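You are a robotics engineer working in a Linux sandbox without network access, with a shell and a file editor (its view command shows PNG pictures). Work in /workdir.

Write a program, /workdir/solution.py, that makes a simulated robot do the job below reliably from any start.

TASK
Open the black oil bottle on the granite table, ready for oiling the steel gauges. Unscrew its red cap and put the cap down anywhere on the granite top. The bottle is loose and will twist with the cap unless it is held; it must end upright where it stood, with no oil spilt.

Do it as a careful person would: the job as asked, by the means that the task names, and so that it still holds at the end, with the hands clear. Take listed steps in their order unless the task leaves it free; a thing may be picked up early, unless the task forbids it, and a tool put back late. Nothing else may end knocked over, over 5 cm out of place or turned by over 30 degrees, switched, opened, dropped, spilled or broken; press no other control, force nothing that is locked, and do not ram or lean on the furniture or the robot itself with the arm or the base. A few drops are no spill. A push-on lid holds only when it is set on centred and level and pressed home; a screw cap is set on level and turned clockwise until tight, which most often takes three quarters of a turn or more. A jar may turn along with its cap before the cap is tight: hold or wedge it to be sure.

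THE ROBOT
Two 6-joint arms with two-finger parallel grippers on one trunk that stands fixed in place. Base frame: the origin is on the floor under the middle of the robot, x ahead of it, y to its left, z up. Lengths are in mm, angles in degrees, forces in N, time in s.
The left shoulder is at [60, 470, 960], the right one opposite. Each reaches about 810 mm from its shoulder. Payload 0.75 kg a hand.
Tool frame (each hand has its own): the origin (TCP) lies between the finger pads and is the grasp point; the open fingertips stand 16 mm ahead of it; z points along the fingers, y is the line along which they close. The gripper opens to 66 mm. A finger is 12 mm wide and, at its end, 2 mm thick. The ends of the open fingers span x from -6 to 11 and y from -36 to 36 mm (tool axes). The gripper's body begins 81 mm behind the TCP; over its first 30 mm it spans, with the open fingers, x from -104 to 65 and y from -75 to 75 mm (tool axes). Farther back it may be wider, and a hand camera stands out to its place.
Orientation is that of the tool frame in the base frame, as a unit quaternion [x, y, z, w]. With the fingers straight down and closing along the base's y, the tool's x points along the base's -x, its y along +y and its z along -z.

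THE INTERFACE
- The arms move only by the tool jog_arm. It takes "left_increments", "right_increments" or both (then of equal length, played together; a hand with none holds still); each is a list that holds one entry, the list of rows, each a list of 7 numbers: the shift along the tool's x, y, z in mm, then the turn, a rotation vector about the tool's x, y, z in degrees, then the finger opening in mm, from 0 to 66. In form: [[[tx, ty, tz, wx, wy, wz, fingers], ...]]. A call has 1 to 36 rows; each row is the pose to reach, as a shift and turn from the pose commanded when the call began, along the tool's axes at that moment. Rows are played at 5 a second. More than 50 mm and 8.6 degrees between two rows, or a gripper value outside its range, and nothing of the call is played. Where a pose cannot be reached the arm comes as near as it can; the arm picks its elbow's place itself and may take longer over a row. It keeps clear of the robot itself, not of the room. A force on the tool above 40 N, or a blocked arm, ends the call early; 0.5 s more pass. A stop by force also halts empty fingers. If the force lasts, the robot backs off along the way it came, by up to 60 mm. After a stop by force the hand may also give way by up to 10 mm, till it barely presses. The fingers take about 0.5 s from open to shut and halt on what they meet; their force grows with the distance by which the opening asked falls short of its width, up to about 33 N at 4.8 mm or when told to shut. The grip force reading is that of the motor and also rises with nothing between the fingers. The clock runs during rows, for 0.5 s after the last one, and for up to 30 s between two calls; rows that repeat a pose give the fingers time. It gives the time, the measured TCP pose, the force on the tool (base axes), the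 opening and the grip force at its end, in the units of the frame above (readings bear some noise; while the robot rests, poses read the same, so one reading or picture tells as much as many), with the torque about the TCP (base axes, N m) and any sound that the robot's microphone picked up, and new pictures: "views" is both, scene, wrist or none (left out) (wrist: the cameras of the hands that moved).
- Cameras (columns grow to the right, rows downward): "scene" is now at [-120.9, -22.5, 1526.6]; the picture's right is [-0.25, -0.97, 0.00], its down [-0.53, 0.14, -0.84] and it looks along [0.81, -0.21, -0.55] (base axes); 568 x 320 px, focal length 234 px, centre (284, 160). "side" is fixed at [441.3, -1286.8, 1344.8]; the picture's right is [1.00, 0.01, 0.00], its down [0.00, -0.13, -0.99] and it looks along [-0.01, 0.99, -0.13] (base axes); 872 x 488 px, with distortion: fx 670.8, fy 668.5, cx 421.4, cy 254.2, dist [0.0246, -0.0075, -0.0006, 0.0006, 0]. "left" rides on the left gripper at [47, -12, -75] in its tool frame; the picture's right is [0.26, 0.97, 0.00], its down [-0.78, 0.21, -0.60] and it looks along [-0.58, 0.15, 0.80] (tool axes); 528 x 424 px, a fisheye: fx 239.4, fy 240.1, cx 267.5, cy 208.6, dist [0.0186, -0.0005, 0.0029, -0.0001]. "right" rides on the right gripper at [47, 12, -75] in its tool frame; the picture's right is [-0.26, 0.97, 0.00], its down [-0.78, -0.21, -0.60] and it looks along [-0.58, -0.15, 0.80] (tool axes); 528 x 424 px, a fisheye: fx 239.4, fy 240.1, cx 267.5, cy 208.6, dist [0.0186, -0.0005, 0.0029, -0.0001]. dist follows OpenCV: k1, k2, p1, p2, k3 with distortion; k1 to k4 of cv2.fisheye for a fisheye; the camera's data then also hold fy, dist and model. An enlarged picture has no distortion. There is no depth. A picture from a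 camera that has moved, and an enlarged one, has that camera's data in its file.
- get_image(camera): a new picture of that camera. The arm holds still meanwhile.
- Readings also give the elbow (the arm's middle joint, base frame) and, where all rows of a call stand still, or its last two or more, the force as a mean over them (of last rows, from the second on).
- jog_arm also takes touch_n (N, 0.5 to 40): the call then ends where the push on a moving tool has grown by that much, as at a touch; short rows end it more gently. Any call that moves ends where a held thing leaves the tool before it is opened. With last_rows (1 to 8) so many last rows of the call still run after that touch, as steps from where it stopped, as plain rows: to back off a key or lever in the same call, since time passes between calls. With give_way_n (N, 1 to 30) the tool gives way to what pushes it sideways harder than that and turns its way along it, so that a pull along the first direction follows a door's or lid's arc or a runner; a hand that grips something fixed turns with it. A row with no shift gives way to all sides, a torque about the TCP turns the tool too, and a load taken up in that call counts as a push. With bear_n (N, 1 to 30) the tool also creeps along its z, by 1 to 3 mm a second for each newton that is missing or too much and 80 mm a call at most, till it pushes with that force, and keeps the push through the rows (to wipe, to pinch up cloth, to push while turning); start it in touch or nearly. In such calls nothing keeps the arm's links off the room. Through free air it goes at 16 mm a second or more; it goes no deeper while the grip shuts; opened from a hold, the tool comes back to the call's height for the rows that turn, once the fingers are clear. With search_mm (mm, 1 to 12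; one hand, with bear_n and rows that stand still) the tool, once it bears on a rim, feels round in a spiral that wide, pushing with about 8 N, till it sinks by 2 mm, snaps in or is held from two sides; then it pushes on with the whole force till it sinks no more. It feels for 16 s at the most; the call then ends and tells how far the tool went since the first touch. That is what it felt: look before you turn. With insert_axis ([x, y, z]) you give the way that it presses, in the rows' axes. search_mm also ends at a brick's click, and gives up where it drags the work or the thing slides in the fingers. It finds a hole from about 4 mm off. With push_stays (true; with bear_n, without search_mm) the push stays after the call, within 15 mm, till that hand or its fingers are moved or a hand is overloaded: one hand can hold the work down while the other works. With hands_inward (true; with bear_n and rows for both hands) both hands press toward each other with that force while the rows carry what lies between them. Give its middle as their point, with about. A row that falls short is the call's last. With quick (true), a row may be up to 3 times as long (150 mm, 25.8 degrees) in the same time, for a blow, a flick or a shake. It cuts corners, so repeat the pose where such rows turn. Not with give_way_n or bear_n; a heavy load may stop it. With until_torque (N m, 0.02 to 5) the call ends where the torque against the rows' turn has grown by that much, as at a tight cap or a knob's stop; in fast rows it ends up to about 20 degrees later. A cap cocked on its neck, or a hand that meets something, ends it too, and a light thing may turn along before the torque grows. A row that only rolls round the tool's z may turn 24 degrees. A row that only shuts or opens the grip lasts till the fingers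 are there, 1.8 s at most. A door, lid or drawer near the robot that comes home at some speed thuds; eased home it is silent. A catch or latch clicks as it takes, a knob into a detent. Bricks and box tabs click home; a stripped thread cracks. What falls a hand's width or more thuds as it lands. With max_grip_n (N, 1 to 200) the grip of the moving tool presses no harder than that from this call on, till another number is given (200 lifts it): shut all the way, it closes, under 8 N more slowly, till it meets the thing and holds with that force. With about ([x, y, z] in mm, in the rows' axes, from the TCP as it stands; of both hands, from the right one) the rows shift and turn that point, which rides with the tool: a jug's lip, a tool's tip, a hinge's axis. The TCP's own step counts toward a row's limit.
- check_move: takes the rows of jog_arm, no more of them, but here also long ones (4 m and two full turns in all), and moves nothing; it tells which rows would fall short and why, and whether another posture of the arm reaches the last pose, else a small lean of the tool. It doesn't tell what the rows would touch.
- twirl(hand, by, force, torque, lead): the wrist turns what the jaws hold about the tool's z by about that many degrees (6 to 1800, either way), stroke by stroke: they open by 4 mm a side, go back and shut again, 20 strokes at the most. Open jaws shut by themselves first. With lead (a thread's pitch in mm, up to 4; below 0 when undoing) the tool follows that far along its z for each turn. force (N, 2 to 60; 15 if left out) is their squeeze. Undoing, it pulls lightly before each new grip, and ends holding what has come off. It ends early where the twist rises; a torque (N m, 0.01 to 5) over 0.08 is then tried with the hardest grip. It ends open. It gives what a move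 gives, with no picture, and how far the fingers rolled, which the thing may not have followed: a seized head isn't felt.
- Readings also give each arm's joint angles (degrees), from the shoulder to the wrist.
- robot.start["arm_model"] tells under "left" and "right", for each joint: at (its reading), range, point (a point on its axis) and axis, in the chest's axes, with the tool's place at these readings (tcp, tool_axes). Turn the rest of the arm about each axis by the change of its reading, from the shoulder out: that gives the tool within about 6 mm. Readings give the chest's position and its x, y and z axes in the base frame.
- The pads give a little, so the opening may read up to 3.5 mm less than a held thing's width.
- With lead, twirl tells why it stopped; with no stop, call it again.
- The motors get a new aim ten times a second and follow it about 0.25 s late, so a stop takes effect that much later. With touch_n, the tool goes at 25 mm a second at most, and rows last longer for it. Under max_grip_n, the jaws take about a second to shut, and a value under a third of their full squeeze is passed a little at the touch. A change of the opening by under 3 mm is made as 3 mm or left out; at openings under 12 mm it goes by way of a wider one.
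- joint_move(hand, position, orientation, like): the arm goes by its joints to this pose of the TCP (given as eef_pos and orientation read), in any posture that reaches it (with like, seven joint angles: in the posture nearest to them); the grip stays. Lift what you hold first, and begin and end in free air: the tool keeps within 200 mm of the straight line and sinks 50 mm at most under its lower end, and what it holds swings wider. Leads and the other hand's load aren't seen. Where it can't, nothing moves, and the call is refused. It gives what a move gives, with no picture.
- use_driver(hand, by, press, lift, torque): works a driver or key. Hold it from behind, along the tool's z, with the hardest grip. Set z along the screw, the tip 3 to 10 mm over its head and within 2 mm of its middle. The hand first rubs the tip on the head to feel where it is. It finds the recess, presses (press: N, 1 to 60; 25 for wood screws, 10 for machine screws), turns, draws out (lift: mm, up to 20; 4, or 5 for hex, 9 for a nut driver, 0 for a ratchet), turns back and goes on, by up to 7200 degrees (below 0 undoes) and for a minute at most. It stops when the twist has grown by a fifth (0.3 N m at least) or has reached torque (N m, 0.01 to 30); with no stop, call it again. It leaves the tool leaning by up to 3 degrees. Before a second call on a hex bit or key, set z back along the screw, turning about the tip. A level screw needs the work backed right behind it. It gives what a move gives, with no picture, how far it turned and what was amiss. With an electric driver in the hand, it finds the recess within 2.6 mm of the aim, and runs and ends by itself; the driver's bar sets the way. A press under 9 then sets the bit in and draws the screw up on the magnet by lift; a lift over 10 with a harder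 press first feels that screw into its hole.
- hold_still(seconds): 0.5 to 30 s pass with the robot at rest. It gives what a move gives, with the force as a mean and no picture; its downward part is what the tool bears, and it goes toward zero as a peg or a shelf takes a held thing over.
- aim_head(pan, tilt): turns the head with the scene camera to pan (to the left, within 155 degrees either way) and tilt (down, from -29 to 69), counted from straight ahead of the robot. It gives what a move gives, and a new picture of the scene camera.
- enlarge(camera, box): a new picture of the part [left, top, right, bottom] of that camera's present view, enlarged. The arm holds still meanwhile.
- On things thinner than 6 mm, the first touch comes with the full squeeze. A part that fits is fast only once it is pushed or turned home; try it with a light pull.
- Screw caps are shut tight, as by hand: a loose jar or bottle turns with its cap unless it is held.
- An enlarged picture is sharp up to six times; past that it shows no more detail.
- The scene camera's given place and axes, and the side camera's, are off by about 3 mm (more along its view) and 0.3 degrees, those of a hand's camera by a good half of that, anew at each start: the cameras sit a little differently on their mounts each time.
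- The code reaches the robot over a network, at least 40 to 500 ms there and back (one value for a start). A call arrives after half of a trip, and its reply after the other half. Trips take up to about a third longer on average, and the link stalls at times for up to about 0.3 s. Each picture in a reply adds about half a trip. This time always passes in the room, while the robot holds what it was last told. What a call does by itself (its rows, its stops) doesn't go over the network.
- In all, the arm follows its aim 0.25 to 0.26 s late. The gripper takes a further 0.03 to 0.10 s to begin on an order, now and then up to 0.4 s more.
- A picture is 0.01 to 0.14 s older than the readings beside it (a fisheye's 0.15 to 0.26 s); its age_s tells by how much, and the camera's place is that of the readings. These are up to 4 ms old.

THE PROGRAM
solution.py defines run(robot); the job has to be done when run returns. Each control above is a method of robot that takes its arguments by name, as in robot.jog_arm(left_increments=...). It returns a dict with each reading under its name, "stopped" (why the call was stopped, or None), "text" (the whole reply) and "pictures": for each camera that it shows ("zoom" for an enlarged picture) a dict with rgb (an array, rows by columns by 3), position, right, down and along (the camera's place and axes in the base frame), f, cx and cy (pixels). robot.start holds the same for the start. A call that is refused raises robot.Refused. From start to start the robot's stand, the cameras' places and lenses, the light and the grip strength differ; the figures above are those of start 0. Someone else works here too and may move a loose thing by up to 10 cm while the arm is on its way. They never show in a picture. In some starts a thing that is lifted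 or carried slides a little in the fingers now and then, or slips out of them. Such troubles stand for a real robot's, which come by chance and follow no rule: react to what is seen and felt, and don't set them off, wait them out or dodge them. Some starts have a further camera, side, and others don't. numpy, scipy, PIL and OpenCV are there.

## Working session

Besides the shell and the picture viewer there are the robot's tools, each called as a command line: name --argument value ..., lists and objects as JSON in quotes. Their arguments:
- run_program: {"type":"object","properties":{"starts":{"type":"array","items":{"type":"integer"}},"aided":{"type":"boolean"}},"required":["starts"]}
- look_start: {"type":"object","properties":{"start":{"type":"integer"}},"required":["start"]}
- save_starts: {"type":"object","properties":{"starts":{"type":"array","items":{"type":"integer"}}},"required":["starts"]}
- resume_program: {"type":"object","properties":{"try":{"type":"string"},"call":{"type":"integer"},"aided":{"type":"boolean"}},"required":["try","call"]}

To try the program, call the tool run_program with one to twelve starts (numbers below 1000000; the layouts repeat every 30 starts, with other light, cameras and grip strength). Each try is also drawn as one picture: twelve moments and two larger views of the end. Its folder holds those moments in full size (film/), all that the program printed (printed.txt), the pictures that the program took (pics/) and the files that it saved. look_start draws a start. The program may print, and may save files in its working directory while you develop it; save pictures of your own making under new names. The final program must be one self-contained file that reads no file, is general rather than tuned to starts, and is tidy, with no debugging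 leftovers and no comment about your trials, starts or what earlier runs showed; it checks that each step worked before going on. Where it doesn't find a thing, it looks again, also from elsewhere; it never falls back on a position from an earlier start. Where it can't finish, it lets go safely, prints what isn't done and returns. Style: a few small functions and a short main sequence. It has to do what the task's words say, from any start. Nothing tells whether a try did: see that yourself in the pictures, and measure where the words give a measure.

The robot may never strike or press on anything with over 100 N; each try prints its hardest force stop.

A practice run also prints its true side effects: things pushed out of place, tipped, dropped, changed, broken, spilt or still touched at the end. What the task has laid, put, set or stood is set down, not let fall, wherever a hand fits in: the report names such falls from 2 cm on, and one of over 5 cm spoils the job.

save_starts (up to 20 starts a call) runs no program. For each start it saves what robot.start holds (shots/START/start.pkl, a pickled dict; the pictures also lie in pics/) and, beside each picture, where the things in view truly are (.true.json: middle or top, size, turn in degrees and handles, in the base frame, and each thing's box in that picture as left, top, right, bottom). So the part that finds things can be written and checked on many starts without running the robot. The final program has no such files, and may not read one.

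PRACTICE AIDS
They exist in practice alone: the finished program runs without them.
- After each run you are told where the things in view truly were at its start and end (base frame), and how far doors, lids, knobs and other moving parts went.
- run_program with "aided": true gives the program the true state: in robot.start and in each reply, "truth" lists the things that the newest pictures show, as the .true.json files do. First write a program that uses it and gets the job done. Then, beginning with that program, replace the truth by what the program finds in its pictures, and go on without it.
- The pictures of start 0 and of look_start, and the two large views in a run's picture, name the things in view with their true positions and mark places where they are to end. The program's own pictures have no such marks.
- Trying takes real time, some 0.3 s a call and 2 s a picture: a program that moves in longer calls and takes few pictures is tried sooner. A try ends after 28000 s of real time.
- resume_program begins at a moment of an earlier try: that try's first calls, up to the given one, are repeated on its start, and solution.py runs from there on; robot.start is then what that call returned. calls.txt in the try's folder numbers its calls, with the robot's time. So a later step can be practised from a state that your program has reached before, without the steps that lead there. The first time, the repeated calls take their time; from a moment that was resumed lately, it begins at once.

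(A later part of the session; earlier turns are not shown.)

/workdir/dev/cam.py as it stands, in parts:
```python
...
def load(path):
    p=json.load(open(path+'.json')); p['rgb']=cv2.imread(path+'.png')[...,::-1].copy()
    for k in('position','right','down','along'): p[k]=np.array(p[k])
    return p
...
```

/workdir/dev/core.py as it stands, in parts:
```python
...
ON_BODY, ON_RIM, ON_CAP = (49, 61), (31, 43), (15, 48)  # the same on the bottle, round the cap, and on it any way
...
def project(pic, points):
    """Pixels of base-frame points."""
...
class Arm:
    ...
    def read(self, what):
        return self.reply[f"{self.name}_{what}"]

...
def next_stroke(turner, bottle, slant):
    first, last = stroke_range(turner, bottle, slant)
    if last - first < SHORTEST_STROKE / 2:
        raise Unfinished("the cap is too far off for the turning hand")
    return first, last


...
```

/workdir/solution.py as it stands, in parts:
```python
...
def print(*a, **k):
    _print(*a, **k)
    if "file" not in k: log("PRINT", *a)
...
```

```bash
cd /workdir/dev && sed -n '1,40p' core.py && sed -n '240,270p;345,400p' core.py
```

```text
"""Open the oil bottle and put its cap down on the granite top.

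The cap is too far off for a hand pointing down, so one hand pinches the bottle's flat faces while
the other takes the cap from the side and swings round it, stroke by stroke. The head camera finds
the bottle; each hand aims by fitting the bottle's outline in its own camera.
Lengths are in mm, angles in degrees; a pose is (position, axes) in the base frame.
"""
from collections import namedtuple
from contextlib import contextmanager
from itertools import chain

import cv2
import numpy as np
from scipy.ndimage import gaussian_filter1d, map_coordinates
from scipy.optimize import least_squares
from scipy.spatial.transform import Rotation

UP = np.array([0.0, 0.0, 1.0])

# The bottle and its cap, as sections (height, half length, half width, squareness).
CAP_RADIUS, CAP_HALF_HEIGHT, CAP_ABOVE_FOOT = 19.5, 11.0, 216.0
BODY_SECTIONS = [(0, 45, 20, 3.7), (0.05, 51, 24.5, 3.7), (2, 57, 27.7, 3.8), (8, 58.7, 28.4, 4.3),
                 (140, 58.7, 28.4, 4.3), (150, 58, 28.2, 4), (160, 54.3, 26.8, 3.8), (170, 45, 24.8, 3.3),
                 (180, 34, 23, 2.9), (190, 23.4, 20.8, 2.2), (197, 18.2, 18, 2), (204, 16.7, 16.7, 2)]
CAP_SECTIONS = [(-10.55, 16, 16, 2), (-10.5, 18.8, 18.8, 2), (-9.5, 19.5, 19.5, 2),
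                (10.2, 19.5, 19.5, 2), (11.7, 18.3, 18.3, 2), (11.75, 16, 16, 2)]

OPEN, SHUT = 66.0, 0.0                                # finger openings
ON_BODY, ON_RIM, ON_CAP = (49, 61), (31, 43), (15, 48)  # the same on the bottle, round the cap, and on it any way
WRIST_REACH = 586.0                                   # shoulder to wrist, with some bend left in the elbow
HOLD_POINT = np.array([-14.0, 0.0, -118.0])           # holding fingertips, from the shut cap in the bottle's axes
HOLD_TILT, FLAT_TILT, STEEP_TILT = 5.0, 20.0, 42.0    # fingers below the level
HANDS_APART = 24.0                                    # least difference of the two hands' headings
LONGEST_STROKE, SHORTEST_STROKE = 48.0, 30.0
PULL = 14.0                                           # upward lead in each stroke; only a free cap follows it
FREE_RISE, CLEAR_RISE = 4.0, 38.0                     # more than a stroke of the thread gives; well over the neck
HEAD_VIEWS = [(0, 35), (20, 42), (-20, 42), (0, 25), (0, 55)]

# at: the middle of the shut cap; axes: x along the flat faces, z up the neck.
Bottle = namedtuple("Bottle", "at axes")
            bottle, body, cap = best_fit(zoom, guesses, [0.1, 0.1, 10])
            if body > 0.55 and cap > 0.6:
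                return Bottle(bottle.at, turned(heading(bottle.axes[:, 0]) * UP))
    return None


def find_cap(robot, arms, near):
    """Look with the head, then with the hands, for the cap lying flat or on its rim near a point of the table."""
    attitudes = [np.eye(3)] + [hand_axes(towards, 0) for towards in range(0, 180, 30)]
    for pic in chain(head_pictures(robot), (arm.picture() for arm in arms)):
        for patch in sorted(red_patches(pic), key=lambda patch: np.linalg.norm(patch - near)):
            stretch = (near[2] + CAP_HALF_HEIGHT - pic["position"][2]) / (patch - pic["position"])[2]
            at = pic["position"] + stretch * (patch - pic["position"])
            if 0.7 < stretch < 1.3 and np.linalg.norm(at - near) < 600:
                view = pic if pic.get("model") == "fisheye" else close_up(robot, pic, at, 160)
                cap, _, share = best_fit(view, [Bottle(at, axes) for axes in attitudes], [3] * 3, with_body=False)
                if share > 0.7:
                    return cap._replace(at=at)
    raise Unfinished("the cap is not to be seen on the table")


def still_there(robot, bottle):
    """Whether the head camera sees the cap on the same line of sight as before."""
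    zoom = close_up(robot, robot.get_image(camera="scene")["pictures"]["scene"], bottle.at - 100 * UP, 160)
    seen, _, share = fit_bottle(zoom, bottle, [1] * 3, with_body=False)
    return share > 0.5 and np.linalg.norm(np.cross(seen.at - bottle.at, unit(seen.at - zoom["position"]))) < 6


def bare_granite(pic, foot):
    """A grid of points at the table's height, and each one's distance from anything but bare granite."""
    x, y = np.meshgrid(np.arange(-400, 401, 4.0), np.arange(-500, 501, 4.0), indexing="ij")
        return self.stretch(at, axes) < self.reach

    def play(self, aims):
        """Send joint aims as rows of the tool.

        A stop is an error, except near full stretch, where the joints' friction alone can read as
        too large a force. There the arm goes on a few times, and plans with less reach afterwards.
        """
        stops = 0
        while aims:
            chunk, (at, axes) = aims[:35], self.forward(self.aim)
            rows = [[*map(float, np.r_[(p - at) @ axes, rotvec(axes.T @ a)]), self.opening]
                    for p, a in map(self.forward, chunk + chunk[-1:])]
            self.reply = self.robot.jog_arm(**{f"{self.name}_increments": [rows]})
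            why = self.reply["stopped"] or ("out of reach" if "out of reach" in self.reply["text"] else None)
            if not why:
                self.aim, aims = chunk[-1], aims[35:]
                continue
            self.aim, stops = self.angles() + self.lag.mean(0), stops + 1
            if "force" not in why or self.stretch(*self.pose()) < WRIST_REACH - 35 or stops > 4:
                raise Unfinished(f"the {self.name} arm was stopped: {why}")
            self.reach = max(self.reach - 5, WRIST_REACH - 25)
            aims = aims[np.linalg.norm(chunk - self.aim, axis=1).argmin():]

    def follow(self, poses, free=True):
        """Go through these poses, leading each joint by its lag. In free air the lags are refined."""
        angles, aims = self.angles(), [self.aim]
        for pose in poses:
            goal = self.inverse(pose, angles)
            self.rising = np.where(np.abs(goal - angles) > 0.08, goal > angles, self.rising)
            angles, aim = goal, goal + np.choose(self.rising, self.lag)
            (p, a), (q, b) = self.forward(aims[-1]), self.forward(aim)
            rows = 1 + int(max(np.linalg.norm(q - p) / 40, np.linalg.norm(rotvec(a.T @ b)) / 7))
            aims.extend(np.linspace(aims[-1], aim, rows + 1)[1:])
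        self.play(aims[1:])
        if free:
            self.lag[self.rising, range(6)] += 0.7 * np.clip(angles - self.angles(), -1, 1)

    def move(self, at, axes, step=10.0, free=True):
        """Go to a pose along a straight line, step mm a row."""
        start, start_axes = self.pose()
        turn = rotvec(axes @ start_axes.T)
        rows = 1 + int(max(np.linalg.norm(at - start) / step, np.linalg.norm(turn) / 4))
        self.follow([(start + (at - start) * u, turned(turn * u) @ start_axes)
                     for u in np.linspace(0, 1, rows + 1)[1:]], free)

    def settle(self, at, axes, step=10.0, within=1.8):
        """Move, and make up for what the soft joints fall short."""
        for _ in range(4):
            self.move(at, axes, step)
            if np.linalg.norm(self.pose()[0] - at) < within:
                break

    def swing(self, pivot, by, shift, free):
        """Turn the hand about the upright line through pivot, shifting it evenly on the way."""
        at, axes = self.pose()
```

```bash
cd /workdir/dev && sed -n '/^# -* planning/,$p' core.py
```

```text
# ---------------------------------------------------------------- planning

def hold_pose(bottle, slant, back=0.0):
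    """The holding hand's pose, its fingertips back mm short of their place on the flat faces."""
    axes = bottle.axes @ hand_axes(slant, HOLD_TILT)
    return bottle.at + bottle.axes @ (HOLD_POINT - [back, 0, 0]) - 16 * axes[:, 2], axes


def turn_axes(turner, cap, towards):
    """The turning hand's axes: steeper for a nearer cap, which keeps both elbow and wrist bent."""
    distance = np.linalg.norm((cap - turner.shoulder)[:2])
    return hand_axes(towards, np.interp(distance, [615, 700], [STEEP_TILT, FLAT_TILT]))


def table_axes(arm, point):
    """The hand's axes at a point of the table: away from the shoulder, and steep enough to keep the wrist bent."""
    way = point - arm.shoulder
    return hand_axes(heading(way), np.interp(np.linalg.norm(way[:2]), [400, 640], [60, STEEP_TILT]))


def stroke_range(turner, bottle, slant):
    """First and last heading of the turning hand: in reach, clear of the holding hand, anticlockwise."""
    straight = heading(bottle.at - turner.shoulder)
    holding = heading(bottle.axes[:, 0]) + slant
    usable = [h for h in straight + np.arange(-40, 41, 2.0)
              if turner.side * wrapped(holding - h) >= HANDS_APART
              and turner.reaches(bottle.at + CLEAR_RISE * UP, turn_axes(turner, bottle.at, h))]
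    usable = sorted(usable, key=lambda h: abs(h - straight))[:1 + int(LONGEST_STROKE / 2)]
    return min(usable, default=0), max(usable, default=0)


def next_stroke(turner, bottle, slant):
    first, last = stroke_range(turner, bottle, slant)
    if last - first < SHORTEST_STROKE / 2:
        raise Unfinished("the cap is too far off for the turning hand")
    return first, last


def make_plan(arms, bottle):
    """Which hand holds, how slanted to the faces, and how far the bottle must slide to be in both hands' reach."""
    slides = sorted((np.array([x, y, 0.0]) for x in range(-200, 41, 20) for y in range(-200, 201, 20)),
                    key=np.linalg.norm)
    for slide in slides:
        moved = bottle._replace(at=bottle.at + slide)
        needed = SHORTEST_STROKE + 12 * slide.any()
        for lean in (0, 4, 8, 12):
            for turner, holder in (arms, arms[::-1]):
                slant = turner.side * lean
                if all(holder.reaches(*hold_pose(b, slant)) for b in (bottle, moved)):
                    if np.ptp(stroke_range(turner, moved, slant)) >= needed:
                        return Plan(holder, turner, slant, slide)
    raise Unfinished("the bottle is out of reach")


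def find_spot(robot, turner, bottle):
    """The nearest roomy patch of bare granite on the turning hand's side of the bottle."""
    pic = robot.get_image(camera="scene")["pictures"]["scene"]
    grid, room = bare_granite(pic, bottle.at - CAP_ABOVE_FOOT * UP)
    outward = unit((grid - turner.shoulder) * [1, 1, 0])
    under_hand = np.indices(room.shape) - np.moveaxis(outward[..., :2], -1, 0) * 100 / 4
    room = np.minimum(room, map_coordinates(room, under_hand, order=0) + 40)
    fingers = outward * np.cos(np.radians(STEEP_TILT)) - UP * np.sin(np.radians(STEEP_TILT))
    usable = turner.reaches(grid + 150 * UP + 10 * outward, fingers[..., None].repeat(3, -1))
    usable &= turner.side * (grid - bottle.at) @ bottle.axes[:, 1] > 160
    merit = np.where(usable, np.minimum(room, 110) - 0.15 * np.linalg.norm(grid - bottle.at, axis=-1), -np.inf)
    best = np.unravel_index(merit.argmax(), merit.shape)
    if not usable[best] or room[best] < 40:
        raise Unfinished("there is no free spot for the cap")
    return grid[best]


def choose_picker(arms, bottle, cap):
    """The arm that reaches a cap on the table without folding up or passing close to the bottle."""
    for arm in sorted(arms, key=lambda arm: np.linalg.norm(arm.shoulder - cap)):
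        axes = table_axes(arm, cap)
        under_arm = np.linspace(cap - 80 * axes[:, 2], arm.shoulder)
        clear = np.linalg.norm((under_arm - bottle.at)[:, :2], axis=1).min() > 160
        if clear and 270 < arm.stretch(cap + 50 * UP, axes) < arm.reach:
            return arm
    raise Unfinished("the cap has fallen where it cannot be picked up safely")


# ---------------------------------------------------------------- holding the bottle

def close_in(robot, plan, bottle):
    """Bring the open holding fingers round the bottle, watching that it stays where it was seen."""
    holder = plan.holder
    holder.sightings.clear()
    at, axes = hold_pose(bottle, plan.slant, back=170)
    holder.move(at + 25 * UP, axes, step=30)
    for back in (130, 95, 65):
        if not still_there(robot, bottle):
            raise Unfinished("the bottle was moved")
        seen = holder.calibrate(bottle, with_body=True)
        holder.settle(*hold_pose(bottle._replace(at=seen.at), plan.slant, back))
    for back in (58, 30, 0):
        for _ in range(3):
            before, seen = seen, holder.look(seen, with_body=True)
            if np.linalg.norm(seen.at - before.at) > 12:
                raise Unfinished("the bottle was moved")
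            tips = seen.at + seen.axes @ HOLD_POINT
            aimed = bottle._replace(at=tips - bottle.axes @ HOLD_POINT)
            at, axes = holder.pose()
            ahead, aside, _ = (tips - at - 16 * axes[:, 2]) @ bottle.axes
            if abs(aside) < 2 or back == 0:
                break
            holder.settle(*hold_pose(aimed, plan.slant, ahead))
        holder.settle(*hold_pose(aimed, plan.slant, back), step=6)


def slide_bottle(holder, at, axes):
    """Slide the held bottle slowly over the table till the hand has this pose."""
    lead = np.zeros(3)
    for within in (5, 3, 3):
        if np.linalg.norm((at - holder.pose()[0])[:2]) < within:
            break
        holder.move(at + lead, axes, step=4, free=False)
        lead[:2] = np.clip(lead + at - holder.pose()[0], -12, 12)[:2]
    holder.relax()
    holder.check_grip(ON_BODY, "bottle")


def back_off(plan, bottle):
    """Open the holding hand, draw it straight off the bottle and park it."""
    holder, along = plan.holder, bottle.axes[:, 0]
    holder.grip(OPEN)
    at, axes = holder.pose()
    way = (at - hold_pose(bottle, plan.slant, back=100)[0]) @ along
    holder.move(at - max(way, 0) * along + 15 * UP, axes, step=6)
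    holder.park()


@contextmanager
def holding(robot, plan, bottle):
    """Hold the bottle by its flat faces in both hands' reach; afterwards leave it where it stood."""
    holder = plan.holder
    try:
        close_in(robot, plan, bottle)
        holder.grip(SHUT)
        holder.check_grip(ON_BODY, "bottle")
        at, axes = holder.pose()
        try:
            slide_bottle(holder, at + plan.slide, axes)
            yield bottle._replace(at=bottle.at + holder.pose()[0] - at)
        finally:
            slide_bottle(holder, at, axes)
    finally:
        back_off(plan, bottle)


# ---------------------------------------------------------------- handling the cap

def approach_cap(turner, bottle, first, last):
    """Bring the turning hand before the cap, measuring its joint offsets at both ends of the stroke."""
    turner.sightings.clear()
    for towards, back in (((first + last) / 2, 150), (last, 110), (last, 70), (first, 70), (first, 40)):
        axes = turn_axes(turner, bottle.at, towards)
        turner.move(bottle.at - back * axes[:, 2], axes, step=15 if turner.sightings else 30)
        seen = turner.calibrate(bottle, with_body=False)
    return seen.at


def take_cap(arm, cap, axes):
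    """Centre the open fingers on the cap and shut them; returns where it is."""
    for _ in range(5):
        arm.settle(cap + UP, axes, step=6, within=2.5)
        cap = arm.look(Bottle(cap, np.eye(3)), with_body=False).at
        if np.linalg.norm(arm.pose()[0] - cap - UP) < 3:
            break
    arm.grip(SHUT)
    arm.check_grip(ON_RIM, "cap")
    return cap


def pull_cap(turner, cap, by):
    """Turn the held cap by an angle while drawing it up lightly; whether it rose."""
    height = turner.pose()[0][2]
    turner.swing(cap, by, PULL * UP, free=False)
    return turner.pose()[0][2] > height + FREE_RISE


def unscrew(turner, bottle, slant):
    """Turn the cap stroke by stroke till it comes free; returns where it sat."""
    first, last = next_stroke(turner, bottle, slant)
    cap = approach_cap(turner, bottle, first, last)
    for _ in range(30):
        cap = take_cap(turner, cap, turn_axes(turner, bottle.at, first))
        if pull_cap(turner, cap, last - first) and pull_cap(turner, cap, 0):
            return cap
        turner.relax()
        turner.grip(OPEN)
        reached, (first, last) = last, next_stroke(turner, bottle, slant)
        turner.swing(cap, first - reached, cap + UP - turner.pose()[0], free=True)
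    raise Unfinished("the cap did not come off")


def lift_off(turner, height):
    """Lift the free cap straight up, turning the hand to where it reaches highest."""
    clear = np.r_[turner.pose()[0][:2], height]
    axes = turn_axes(turner, clear, heading(clear - turner.shoulder))
    for extra in (0, 4):
        turner.move(clear + extra * UP, axes, step=4, free=False)
        if turner.pose()[0][2] > height - 9:
            return
    raise Unfinished("the cap did not lift off the neck")


def pick_up_cap(arm, cap):
    """Take the cap from the table, aiming by the hand camera."""
    axes = table_axes(arm, cap.at)
    for back in (140, 90, 50):
        arm.settle(cap.at - back * axes[:, 2], axes, step=20, within=4)
        cap = arm.look(cap, with_body=False)
    arm.settle(cap.at + 6 * UP, axes, step=6, within=4)
    arm.grip(SHUT)
    arm.check_grip(ON_CAP, "cap")
    arm.move(cap.at + 60 * UP, axes, step=6)


def carry_cap(arm, spot):
    """Carry the held cap to just over the spot."""
    at, axes = arm.pose()
    arm.move(at + 70 * unit((spot - at) * [1, 1, 0]) + 5 * UP, axes, step=12)
    axes = table_axes(arm, spot)
    arm.move(spot + 56 * UP, axes, step=15)
    arm.settle(spot + 38 * UP, axes, step=6, within=4)
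    arm.check_grip(ON_CAP, "cap")


def let_go(arm):
    """Lower what the fingers hold till something bears it, open them, withdraw and park."""
    if arm.opening == SHUT and arm.read("opening") > ON_CAP[0]:
        at, axes = arm.pose()
        for depth in range(12, 300, 6):
            arm.move(at - depth * UP, axes, step=3, free=False)
            if arm.pose()[0][2] - (at[2] - depth) > 10:
                break
        arm.relax()
    arm.grip(OPEN)
    at, axes = arm.pose()
    arm.move(at + 35 * UP - 35 * axes[:, 2], axes, step=6)
    arm.park()


# ---------------------------------------------------------------- the job

def open_bottle(robot, arms, bottle):
    """Hold the bottle, unscrew the cap and put it down; returns where."""
    plan = make_plan(arms, bottle)
    with holding(robot, plan, bottle) as held:
        spot = find_spot(robot, plan.turner, held)
        try:
            seat = unscrew(plan.turner, held, plan.slant)
            lift_off(plan.turner, seat[2] + CLEAR_RISE)
            carry_cap(plan.turner, spot)
        finally:
            let_go(plan.turner)
    return spot


def recover_cap(robot, arms, bottle):
    """Pick up a cap that has slipped onto the table and put it down properly; returns where."""
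    cap = find_cap(robot, arms, bottle.at - CAP_ABOVE_FOOT * UP)
    arm = choose_picker(arms, bottle, cap.at)
    spot = find_spot(robot, arm, bottle)
    try:
        pick_up_cap(arm, cap)
        carry_cap(arm, spot)
    finally:
        let_go(arm)
    return spot


def check_cap(robot, arms, spot):
    if np.linalg.norm((find_cap(robot, arms, spot).at - spot)[:2]) > 50:
        raise Unfinished("the cap is not where it was put")


def bottle_in_place(robot, bottle):
    """Whether the head camera sees the bottle upright where it stood."""
    zoom = close_up(robot, next(head_pictures(robot)), bottle.at - 100 * UP, 160)
    seen, body, _ = fit_bottle(zoom, bottle, [0.1, 0.1, 10])
    return body > 0.5 and np.linalg.norm(seen.at - bottle.at) < 30


def run(robot):
    arms, bottle = [Arm(robot, "left"), Arm(robot, "right")], None
    for _ in range(6):
        try:
            for arm in arms:
                arm.park()
            capped = find_bottle(robot)
            bottle = capped or bottle
            if bottle is None:
                raise Unfinished("the bottle was not found")
            spot = open_bottle(robot, arms, bottle) if capped else recover_cap(robot, arms, bottle)
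            check_cap(robot, arms, spot)
            if not bottle_in_place(robot, bottle):
                print("Not done: the cap is off and put down, but the bottle is not seen where it stood.")
            return
        except (Unfinished, robot.Refused) as error:
            problem = str(error)
            print("Starting afresh:", problem)
    print("Not done:", problem)
```

```bash
cd /workdir/dev && python - <<'EOF'
s=open('core.py').read()
def rep(a,b):
    global s
    assert s.count(a)==1,(s.count(a),a)
    s=s.replace(a,b)
rep('''ON_BODY, ON_RIM, ON_CAP = (49, 61), (31, 43), (15, 48)  # the same on the bottle, round the cap, and on it any way
''','''ON_BODY, ON_RIM = (49, 61), (31, 43)                  # least and most opening on the bottle and on the cap's rim
ON_CAP = (15, 48)                                     # the same on a cap held any way round
''')
rep('''def next_stroke(turner, bottle, slant):
''','''def next_stroke(turner, bottle, slant):
    """The stroke's first and last heading, provided that it is long enough to get on with."""
''')
open('core.py','w').write(s)
EOF
cp core.py ../solution.py; cp core.py core_v6.py; python -c "
import ast,re
s=open('/workdir/solution.py').read(); t=ast.parse(s)
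names=[n.name for n in ast.walk(t) if isinstance(n,(ast.FunctionDef,ast.ClassDef))]+[x.id for n in t.body if isinstance(n,ast.Assign) for x in ast.walk(n.targets[0]) if isinstance(x,ast.Name)]
print('unused:',[n for n in names if len(re.findall(r'\b'+n+r'\b',s))<2], 'truth' in s, 'open(' in s, max(map(len,s.split('\n'))))"
```

```text
unused: ['run', '__init__'] False False 120
```

run_program --starts '[120,121,122,3003,3004,3005,45006,45007,45008,600009,600010,600011]'

```text
start 120: the program ran to its end; ended at 175 s after 99 calls; force stops 0; side effects: none; picture: runs/018_start120/film.png
truly, at the start (base frame, mm): slideway oil bottle middle [530.0, 50.0, 991.0], turned 0.0 degrees; try square middle [600.0, -280.0, 884.0], turned -90.0 degrees; sponge middle [400.0, -130.0, 896.0]
truly, at the end (base frame, mm): slideway oil bottle middle [529.0, 54.0, 991.0], turned 1.0 degrees; lid middle [524.0, 274.0, 891.0], turned -74.0 degrees; try square middle [600.0, -280.0, 884.0], turned -90.0 degrees; sponge middle [400.0, -130.0, 896.0]

start 121: the program ran to its end; ended at 158 s after 104 calls; force stops 0; side effects: none; picture: runs/018_start121/film.png
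truly, at the start (base frame, mm): slideway oil bottle middle [580.0, 50.0, 991.0], turned 0.0 degrees
truly, at the end (base frame, mm): slideway oil bottle middle [581.0, 53.0, 991.0], turned 4.0 degrees; lid middle [586.0, 253.0, 891.0], turned -76.0 degrees

start 122: the program ran to its end; ended at 194 s after 130 calls; force stops 0; side effects: none; picture: runs/018_start122/film.png
truly, at the start (base frame, mm): slideway oil bottle middle [580.0, 0.0, 991.0], turned 0.0 degrees; sponge middle [450.0, -180.0, 896.0]; try square middle [650.0, -330.0, 884.0], turned -90.0 degrees
truly, at the end (base frame, mm): slideway oil bottle middle [580.0, 2.0, 991.0], turned 0.0 degrees; sponge middle [450.0, -180.0, 896.0]; try square middle [650.0, -330.0, 884.0], turned -90.0 degrees

start 3003: the program ran to its end; ended at 164 s after 103 calls; force stops 0; side effects: none; picture: runs/018_start3003/film.png
truly, at the start (base frame, mm): slideway oil bottle middle [530.0, 50.0, 991.0], turned 0.0 degrees; try square middle [600.0, -280.0, 884.0], turned -90.0 degrees; sponge middle [400.0, -130.0, 896.0]
truly, at the end (base frame, mm): slideway oil bottle middle [528.0, 55.0, 991.0], turned 0.0 degrees; lid middle [545.0, 267.0, 891.0], turned -69.0 degrees; try square middle [600.0, -280.0, 884.0], turned -90.0 degrees; sponge middle [400.0, -130.0, 896.0]

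start 3004: the program ran to its end; ended at 202 s after 124 calls; force stops 0; side effects: none; picture: runs/018_start3004/film.png
truly, at the start (base frame, mm): slideway oil bottle middle [580.0, 50.0, 991.0], turned 0.0 degrees
truly, at the end (base frame, mm): slideway oil bottle middle [582.0, 53.0, 991.0], turned 2.0 degrees

start 3005: the program ran to its end; ended at 166 s after 114 calls; force stops 0; side effects: none; picture: runs/018_start3005/film.png
truly, at the start (base frame, mm): slideway oil bottle middle [580.0, 0.0, 991.0], turned 0.0 degrees; sponge middle [450.0, -180.0, 896.0]; try square middle [650.0, -330.0, 884.0], turned -90.0 degrees
truly, at the end (base frame, mm): slideway oil bottle middle [581.0, 1.0, 991.0], turned 1.0 degrees; sponge middle [450.0, -180.0, 896.0]; try square middle [650.0, -330.0, 884.0], turned -90.0 degrees

start 45006: the program ran to its end; ended at 198 s after 109 calls; force stops 0; side effects: none; picture: runs/018_start45006/film.png
truly, at the start (base frame, mm): slideway oil bottle middle [530.0, 50.0, 991.0], turned 0.0 degrees; try square middle [600.0, -280.0, 884.0], turned -90.0 degrees; sponge middle [400.0, -130.0, 896.0]
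truly, at the end (base frame, mm): slideway oil bottle middle [530.0, 55.0, 991.0], turned 1.0 degrees; try square middle [600.0, -280.0, 884.0], turned -90.0 degrees; lid middle [537.0, 261.0, 891.0], turned -91.0 degrees; sponge middle [400.0, -130.0, 896.0]

start 45007: the program ran to its end; ended at 205 s after 112 calls; force stops 0; side effects: none; picture: runs/018_start45007/film.png
truly, at the start (base frame, mm): slideway oil bottle middle [580.0, 50.0, 991.0], turned 0.0 degrees; lid middle [580.0, 50.0, 1095.0], turned 0.0 degrees
truly, at the end (base frame, mm): slideway oil bottle middle [581.0, 53.0, 991.0], turned 1.0 degrees; lid middle [578.0, 271.0, 891.0], turned -79.0 degrees

start 45008: the program ran to its end; ended at 166 s after 111 calls; force stops 0; side effects: none; picture: runs/018_start45008/film.png
truly, at the start (base frame, mm): slideway oil bottle middle [580.0, 0.0, 991.0], turned 0.0 degrees; sponge middle [450.0, -180.0, 896.0]; try square middle [650.0, -330.0, 884.0], turned -90.0 degrees
truly, at the end (base frame, mm): slideway oil bottle middle [580.0, 1.0, 991.0], turned 0.0 degrees; sponge middle [450.0, -180.0, 896.0]; try square middle [650.0, -330.0, 884.0], turned -90.0 degrees

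start 600009: the program ran to its end; ended at 164 s after 105 calls; force stops 0; side effects: none; picture: runs/018_start600009/film.png
truly, at the start (base frame, mm): slideway oil bottle middle [530.0, 50.0, 991.0], turned 0.0 degrees; try square middle [600.0, -280.0, 884.0], turned -90.0 degrees; sponge middle [400.0, -130.0, 896.0]
truly, at the end (base frame, mm): slideway oil bottle middle [530.0, 52.0, 991.0], turned 1.0 degrees; lid middle [530.0, 258.0, 891.0], turned -74.0 degrees; try square middle [600.0, -280.0, 884.0], turned -90.0 degrees; sponge middle [400.0, -130.0, 896.0]

start 600010: the program ran to its end; ended at 210 s after 111 calls; force stops 0; side effects: none; picture: runs/018_start600010/film.png
truly, at the start (base frame, mm): slideway oil bottle middle [580.0, 50.0, 991.0], turned 0.0 degrees
truly, at the end (base frame, mm): slideway oil bottle middle [580.0, 53.0, 991.0], turned 2.0 degrees; lid middle [583.0, 264.0, 891.0], turned -44.0 degrees

start 600011: the program ran to its end; ended at 201 s after 120 calls; force stops 0; side effects: none; picture: runs/018_start600011/film.png
truly, at the start (base frame, mm): slideway oil bottle middle [580.0, 0.0, 991.0], turned 0.0 degrees; sponge middle [450.0, -180.0, 896.0]; try square middle [650.0, -330.0, 884.0], turned -90.0 degrees
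truly, at the end (base frame, mm): slideway oil bottle middle [579.0, 2.0, 991.0], turned 0.0 degrees; sponge middle [450.0, -180.0, 896.0]; try square middle [650.0, -330.0, 884.0], turned -90.0 degrees
```

```bash
cd /workdir/dev && ls ../runs/018_start122/film | tr '\n' ' '; cat > ends.py <<'EOF'
import sys,glob,cam,core as C,numpy as np,cv2
ims=[]
for d in sorted(sum((glob.glob(f'/workdir/runs/{p}_*') for p in sys.argv[1:]),[])):
    f=sorted(glob.glob(d+'/pics/*_scene.png'))[-1]; p=cam.load(f[:-4])
    u=C.project(p,np.array([560,110,930.])); h=p['f']*0.33
    t=cv2.resize(cv2.getRectSubPix(p['rgb'],(int(2*h),int(1.5*h)),tuple(map(float,u))),(320,240),interpolation=cv2.INTER_CUBIC)
    t=(255*(t/255.)**0.7).astype('u1'); cv2.putText(t,d.split('/')[-1],(3,14),0,.5,(255,255,0)); ims.append(t)
while len(ims)%4: ims.append(0*ims[0])
cv2.imwrite('/workdir/pics/v.png',np.vstack([np.hstack(ims[i:i+4]) for i in range(0,len(ims),4)])[...,::-1])
EOF
python ends.py 018
```

```text
00_0s.png 01_10s.png 02_21s.png 03_32s.png 04_51s.png 05_68s.png 06_92s.png 07_110s.png 08_131s.png 09_155s.png 10_185s.png 11_194s.png 
```

View /workdir/pics/v.png

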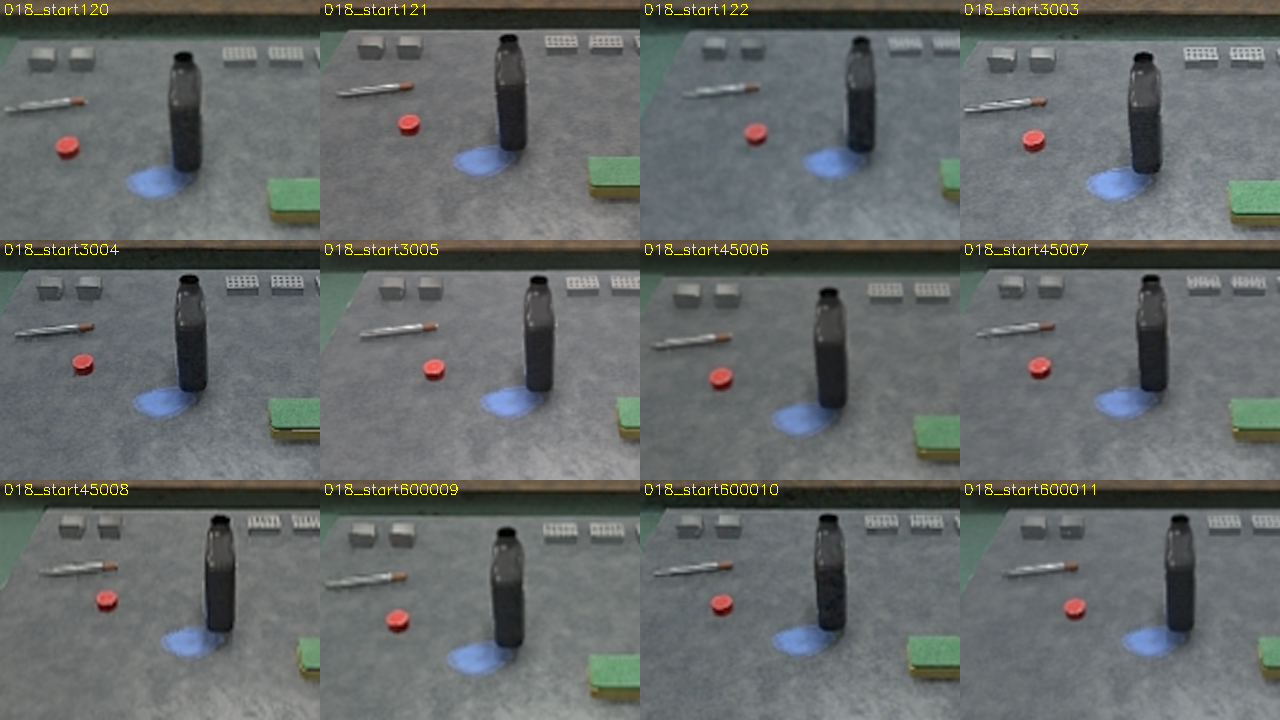

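View /workdir/runs/018_start600011/film.png

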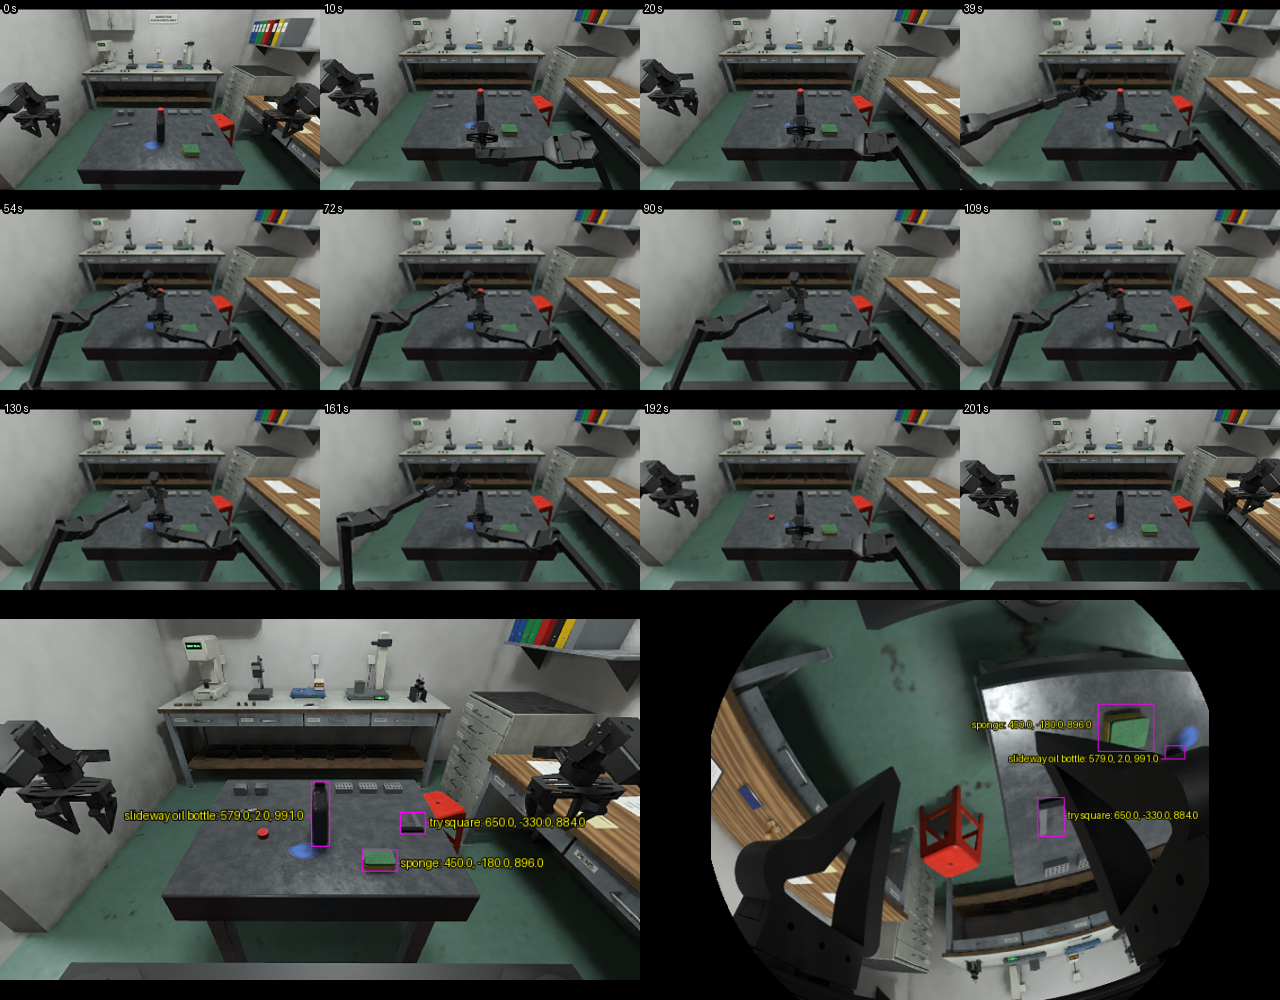

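run_program --starts '[7212,7213,81014,81015,250006,333317,420018,510019,777020,888021,912022,999983]'

```text
start 7212: the program ran to its end; ended at 200 s after 102 calls; force stops 0; side effects: none; picture: runs/019_start7212/film.png
truly, at the start (base frame, mm): slideway oil bottle middle [580.0, 50.0, 991.0], turned 0.0 degrees
truly, at the end (base frame, mm): slideway oil bottle middle [582.0, 50.0, 991.0], turned 3.0 degrees

start 7213: the program ran to its end; ended at 181 s after 126 calls; force stops 0; side effects: none; picture: runs/019_start7213/film.png
truly, at the start (base frame, mm): slideway oil bottle middle [580.0, 0.0, 991.0], turned 0.0 degrees; sponge middle [450.0, -180.0, 896.0]; try square middle [650.0, -330.0, 884.0], turned -90.0 degrees
truly, at the end (base frame, mm): slideway oil bottle middle [582.0, 0.0, 991.0], turned 0.0 degrees; sponge middle [450.0, -180.0, 896.0]; try square middle [650.0, -330.0, 884.0], turned -90.0 degrees

start 81014: the program ran to its end; ended at 182 s after 113 calls; force stops 0; side effects: none; picture: runs/019_start81014/film.png
truly, at the start (base frame, mm): slideway oil bottle middle [580.0, 0.0, 991.0], turned 0.0 degrees; sponge middle [450.0, -180.0, 896.0]; try square middle [650.0, -330.0, 884.0], turned -90.0 degrees
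truly, at the end (base frame, mm): slideway oil bottle middle [580.0, 1.0, 991.0], turned 0.0 degrees; sponge middle [450.0, -180.0, 896.0]; try square middle [650.0, -330.0, 884.0], turned -90.0 degrees

start 81015: the program ran to its end; ended at 269 s after 141 calls; force stops 0; side effects: none; picture: runs/019_start81015/film.png
truly, at the start (base frame, mm): slideway oil bottle middle [580.0, 0.0, 991.0], turned 0.0 degrees; sponge middle [450.0, -180.0, 896.0]; try square middle [650.0, -330.0, 884.0], turned -90.0 degrees
truly, at the end (base frame, mm): slideway oil bottle middle [581.0, 3.0, 991.0], turned 0.0 degrees; sponge middle [450.0, -180.0, 896.0]; try square middle [650.0, -330.0, 884.0], turned -90.0 degrees

start 250006: the program ran to its end; ended at 179 s after 113 calls; force stops 0; side effects: none; picture: runs/019_start250006/film.png
truly, at the start (base frame, mm): slideway oil bottle middle [580.0, 0.0, 991.0], turned 0.0 degrees; sponge middle [450.0, -180.0, 896.0]; try square middle [650.0, -330.0, 884.0], turned -90.0 degrees
truly, at the end (base frame, mm): slideway oil bottle middle [582.0, 0.0, 991.0], turned 0.0 degrees; sponge middle [450.0, -180.0, 896.0]; try square middle [650.0, -330.0, 884.0], turned -90.0 degrees

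start 333317: the program ran to its end; ended at 218 s after 114 calls; force stops 0; side effects: none; picture: runs/019_start333317/film.png
truly, at the start (base frame, mm): slideway oil bottle middle [580.0, 0.0, 991.0], turned 0.0 degrees; sponge middle [450.0, -180.0, 896.0]; try square middle [650.0, -330.0, 884.0], turned -90.0 degrees
truly, at the end (base frame, mm): slideway oil bottle middle [578.0, 3.0, 991.0], turned 0.0 degrees; sponge middle [450.0, -180.0, 896.0]; try square middle [650.0, -330.0, 884.0], turned -90.0 degrees

start 420018: the program ran to its end; ended at 164 s after 115 calls; force stops 0; side effects: none; picture: runs/019_start420018/film.png
truly, at the start (base frame, mm): slideway oil bottle middle [580.0, 0.0, 991.0], turned 0.0 degrees; sponge middle [450.0, -180.0, 896.0]; try square middle [650.0, -330.0, 884.0], turned -90.0 degrees
truly, at the end (base frame, mm): slideway oil bottle middle [581.0, 1.0, 991.0], turned 0.0 degrees; sponge middle [450.0, -180.0, 896.0]; try square middle [650.0, -330.0, 884.0], turned -90.0 degrees

start 510019: the program ran to its end; ended at 182 s after 132 calls; force stops 0; side effects: none; picture: runs/019_start510019/film.png
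truly, at the start (base frame, mm): slideway oil bottle middle [580.0, 0.0, 991.0], turned 0.0 degrees; sponge middle [450.0, -180.0, 896.0]; try square middle [650.0, -330.0, 884.0], turned -90.0 degrees
truly, at the end (base frame, mm): slideway oil bottle middle [580.0, 1.0, 991.0], turned 0.0 degrees; sponge middle [450.0, -180.0, 896.0]; try square middle [650.0, -330.0, 884.0], turned -90.0 degrees

start 777020: the program ran to its end; ended at 183 s after 122 calls; force stops 0; side effects: none; picture: runs/019_start777020/film.png
truly, at the start (base frame, mm): slideway oil bottle middle [580.0, 0.0, 991.0], turned 0.0 degrees; sponge middle [450.0, -180.0, 896.0]; try square middle [650.0, -330.0, 884.0], turned -90.0 degrees
truly, at the end (base frame, mm): slideway oil bottle middle [580.0, 0.0, 991.0], turned 0.0 degrees; sponge middle [450.0, -180.0, 896.0]; try square middle [650.0, -330.0, 884.0], turned -90.0 degrees

start 888021: the program ran to its end; ended at 209 s after 135 calls; force stops 0; side effects: none; picture: runs/019_start888021/film.png
truly, at the start (base frame, mm): slideway oil bottle middle [580.0, 0.0, 991.0], turned 0.0 degrees; sponge middle [450.0, -180.0, 896.0]; try square middle [650.0, -330.0, 884.0], turned -90.0 degrees
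truly, at the end (base frame, mm): slideway oil bottle middle [581.0, 2.0, 991.0], turned 0.0 degrees; sponge middle [450.0, -180.0, 896.0]; try square middle [650.0, -330.0, 884.0], turned -90.0 degrees

start 912022: the program ran to its end; ended at 215 s after 129 calls; force stops 0; side effects: none; picture: runs/019_start912022/film.png
truly, at the start (base frame, mm): slideway oil bottle middle [580.0, 0.0, 991.0], turned 0.0 degrees; sponge middle [450.0, -180.0, 896.0]; try square middle [650.0, -330.0, 884.0], turned -90.0 degrees
truly, at the end (base frame, mm): slideway oil bottle middle [582.0, -1.0, 991.0], turned 0.0 degrees; sponge middle [450.0, -180.0, 896.0]; try square middle [650.0, -330.0, 884.0], turned -90.0 degrees

start 999983: the program ran to its end; ended at 181 s after 121 calls; force stops 0; side effects: none; picture: runs/019_start999983/film.png
truly, at the start (base frame, mm): slideway oil bottle middle [580.0, 0.0, 991.0], turned 0.0 degrees; sponge middle [450.0, -180.0, 896.0]; try square middle [650.0, -330.0, 884.0], turned -90.0 degrees
truly, at the end (base frame, mm): slideway oil bottle middle [581.0, 0.0, 991.0], turned 0.0 degrees; sponge middle [450.0, -180.0, 896.0]; try square middle [650.0, -330.0, 884.0], turned -90.0 degrees
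```

run_program --starts '[1524,20425,36026,150027,270028,390029,480000,540001,660003,720004,840006,930007]'

```text
start 1524: the program ran to its end; ended at 177 s after 116 calls; force stops 0; side effects: none; picture: runs/020_start1524/film.png
truly, at the start (base frame, mm): slideway oil bottle middle [580.0, 0.0, 991.0], turned 0.0 degrees; sponge middle [450.0, -180.0, 896.0]; try square middle [650.0, -330.0, 884.0], turned -90.0 degrees
truly, at the end (base frame, mm): slideway oil bottle middle [581.0, 0.0, 991.0], turned 1.0 degrees; sponge middle [450.0, -180.0, 896.0]

start 20425: the program ran to its end; ended at 177 s after 112 calls; force stops 0; side effects: none; picture: runs/020_start20425/film.png
truly, at the start (base frame, mm): slideway oil bottle middle [580.0, 0.0, 991.0], turned 0.0 degrees; sponge middle [450.0, -180.0, 896.0]; try square middle [650.0, -330.0, 884.0], turned -90.0 degrees
truly, at the end (base frame, mm): slideway oil bottle middle [582.0, 1.0, 991.0], turned 0.0 degrees; sponge middle [450.0, -180.0, 896.0]; try square middle [650.0, -330.0, 884.0], turned -90.0 degrees

start 36026: the program ran to its end; ended at 209 s after 117 calls; force stops 0; side effects: none; picture: runs/020_start36026/film.png
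truly, at the start (base frame, mm): slideway oil bottle middle [580.0, 0.0, 991.0], turned 0.0 degrees; sponge middle [450.0, -180.0, 896.0]; try square middle [650.0, -330.0, 884.0], turned -90.0 degrees
truly, at the end (base frame, mm): slideway oil bottle middle [582.0, -2.0, 991.0], turned 0.0 degrees; sponge middle [450.0, -180.0, 896.0]; try square middle [650.0, -330.0, 884.0], turned -90.0 degrees

start 150027: the program ran to its end; ended at 183 s after 125 calls; force stops 0; side effects: none; picture: runs/020_start150027/film.png
truly, at the start (base frame, mm): slideway oil bottle middle [580.0, 0.0, 991.0], turned 0.0 degrees; sponge middle [450.0, -180.0, 896.0]; try square middle [650.0, -330.0, 884.0], turned -90.0 degrees
truly, at the end (base frame, mm): slideway oil bottle middle [582.0, 1.0, 991.0], turned 0.0 degrees; sponge middle [450.0, -180.0, 896.0]; try square middle [650.0, -330.0, 884.0], turned -90.0 degrees

start 270028: the program ran to its end; ended at 209 s after 140 calls; force stops 0; side effects: none; picture: runs/020_start270028/film.png
truly, at the start (base frame, mm): slideway oil bottle middle [580.0, 0.0, 991.0], turned 0.0 degrees; sponge middle [450.0, -180.0, 896.0]; try square middle [650.0, -330.0, 884.0], turned -90.0 degrees
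truly, at the end (base frame, mm): slideway oil bottle middle [580.0, 2.0, 991.0], turned 1.0 degrees; sponge middle [450.0, -180.0, 896.0]; try square middle [650.0, -330.0, 884.0], turned -90.0 degrees

start 390029: the program ran to its end; ended at 210 s after 112 calls; force stops 0; side effects: none; picture: runs/020_start390029/film.png
truly, at the start (base frame, mm): slideway oil bottle middle [580.0, 0.0, 991.0], turned 0.0 degrees; sponge middle [450.0, -180.0, 896.0]; try square middle [650.0, -330.0, 884.0], turned -90.0 degrees
truly, at the end (base frame, mm): slideway oil bottle middle [581.0, 1.0, 991.0], turned 1.0 degrees; sponge middle [450.0, -180.0, 896.0]

start 480000: the program ran to its end; ended at 192 s after 133 calls; force stops 0; side effects: none; picture: runs/020_start480000/film.png
truly, at the start (base frame, mm): slideway oil bottle middle [530.0, 50.0, 991.0], turned 0.0 degrees; try square middle [600.0, -280.0, 884.0], turned -90.0 degrees; sponge middle [400.0, -130.0, 896.0]
truly, at the end (base frame, mm): slideway oil bottle middle [527.0, 56.0, 991.0], turned 0.0 degrees; lid middle [533.0, 260.0, 891.0], turned -64.0 degrees; try square middle [600.0, -280.0, 884.0], turned -90.0 degrees; sponge middle [400.0, -130.0, 896.0]
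Starting afresh: there is no free spot for the cap

start 540001: the program ran to its end; ended at 166 s after 110 calls; force stops 0; side effects: none; picture: runs/020_start540001/film.png
truly, at the start (base frame, mm): slideway oil bottle middle [580.0, 50.0, 991.0], turned 0.0 degrees
truly, at the end (base frame, mm): slideway oil bottle middle [578.0, 51.0, 991.0], turned 2.0 degrees; lid middle [575.0, 263.0, 891.0], turned -55.0 degrees

start 660003: the program ran to its end; ended at 154 s after 101 calls; force stops 0; side effects: none; picture: runs/020_start660003/film.png
truly, at the start (base frame, mm): slideway oil bottle middle [530.0, 50.0, 991.0], turned 0.0 degrees; lid middle [530.0, 50.0, 1095.0], turned 0.0 degrees; try square middle [600.0, -280.0, 884.0], turned -90.0 degrees; sponge middle [400.0, -130.0, 896.0]
truly, at the end (base frame, mm): slideway oil bottle middle [531.0, 52.0, 991.0], turned 0.0 degrees; try square middle [600.0, -280.0, 884.0], turned -90.0 degrees; lid middle [543.0, 261.0, 891.0], turned -75.0 degrees; sponge middle [400.0, -130.0, 896.0]

start 720004: the program ran to its end; ended at 173 s after 101 calls; force stops 0; side effects: none; picture: runs/020_start720004/film.png
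truly, at the start (base frame, mm): slideway oil bottle middle [580.0, 50.0, 991.0], turned 0.0 degrees
truly, at the end (base frame, mm): slideway oil bottle middle [581.0, 52.0, 991.0], turned 2.0 degrees

start 840006: the program ran to its end; ended at 155 s after 101 calls; force stops 0; side effects: none; picture: runs/020_start840006/film.png
truly, at the start (base frame, mm): slideway oil bottle middle [530.0, 50.0, 991.0], turned 0.0 degrees; lid middle [530.0, 50.0, 1095.0], turned 0.0 degrees; try square middle [600.0, -280.0, 884.0], turned -90.0 degrees; sponge middle [400.0, -130.0, 896.0]
truly, at the end (base frame, mm): slideway oil bottle middle [531.0, 51.0, 991.0], turned 0.0 degrees; try square middle [600.0, -280.0, 884.0], turned -90.0 degrees; lid middle [548.0, 254.0, 891.0], turned -70.0 degrees; sponge middle [400.0, -130.0, 896.0]

start 930007: the program ran to its end; ended at 198 s after 107 calls; force stops 0; side effects: none; picture: runs/020_start930007/film.png
truly, at the start (base frame, mm): slideway oil bottle middle [580.0, 50.0, 991.0], turned 0.0 degrees; lid middle [580.0, 50.0, 1095.0], turned 0.0 degrees
truly, at the end (base frame, mm): slideway oil bottle middle [583.0, 49.0, 991.0], turned 3.0 degrees
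```

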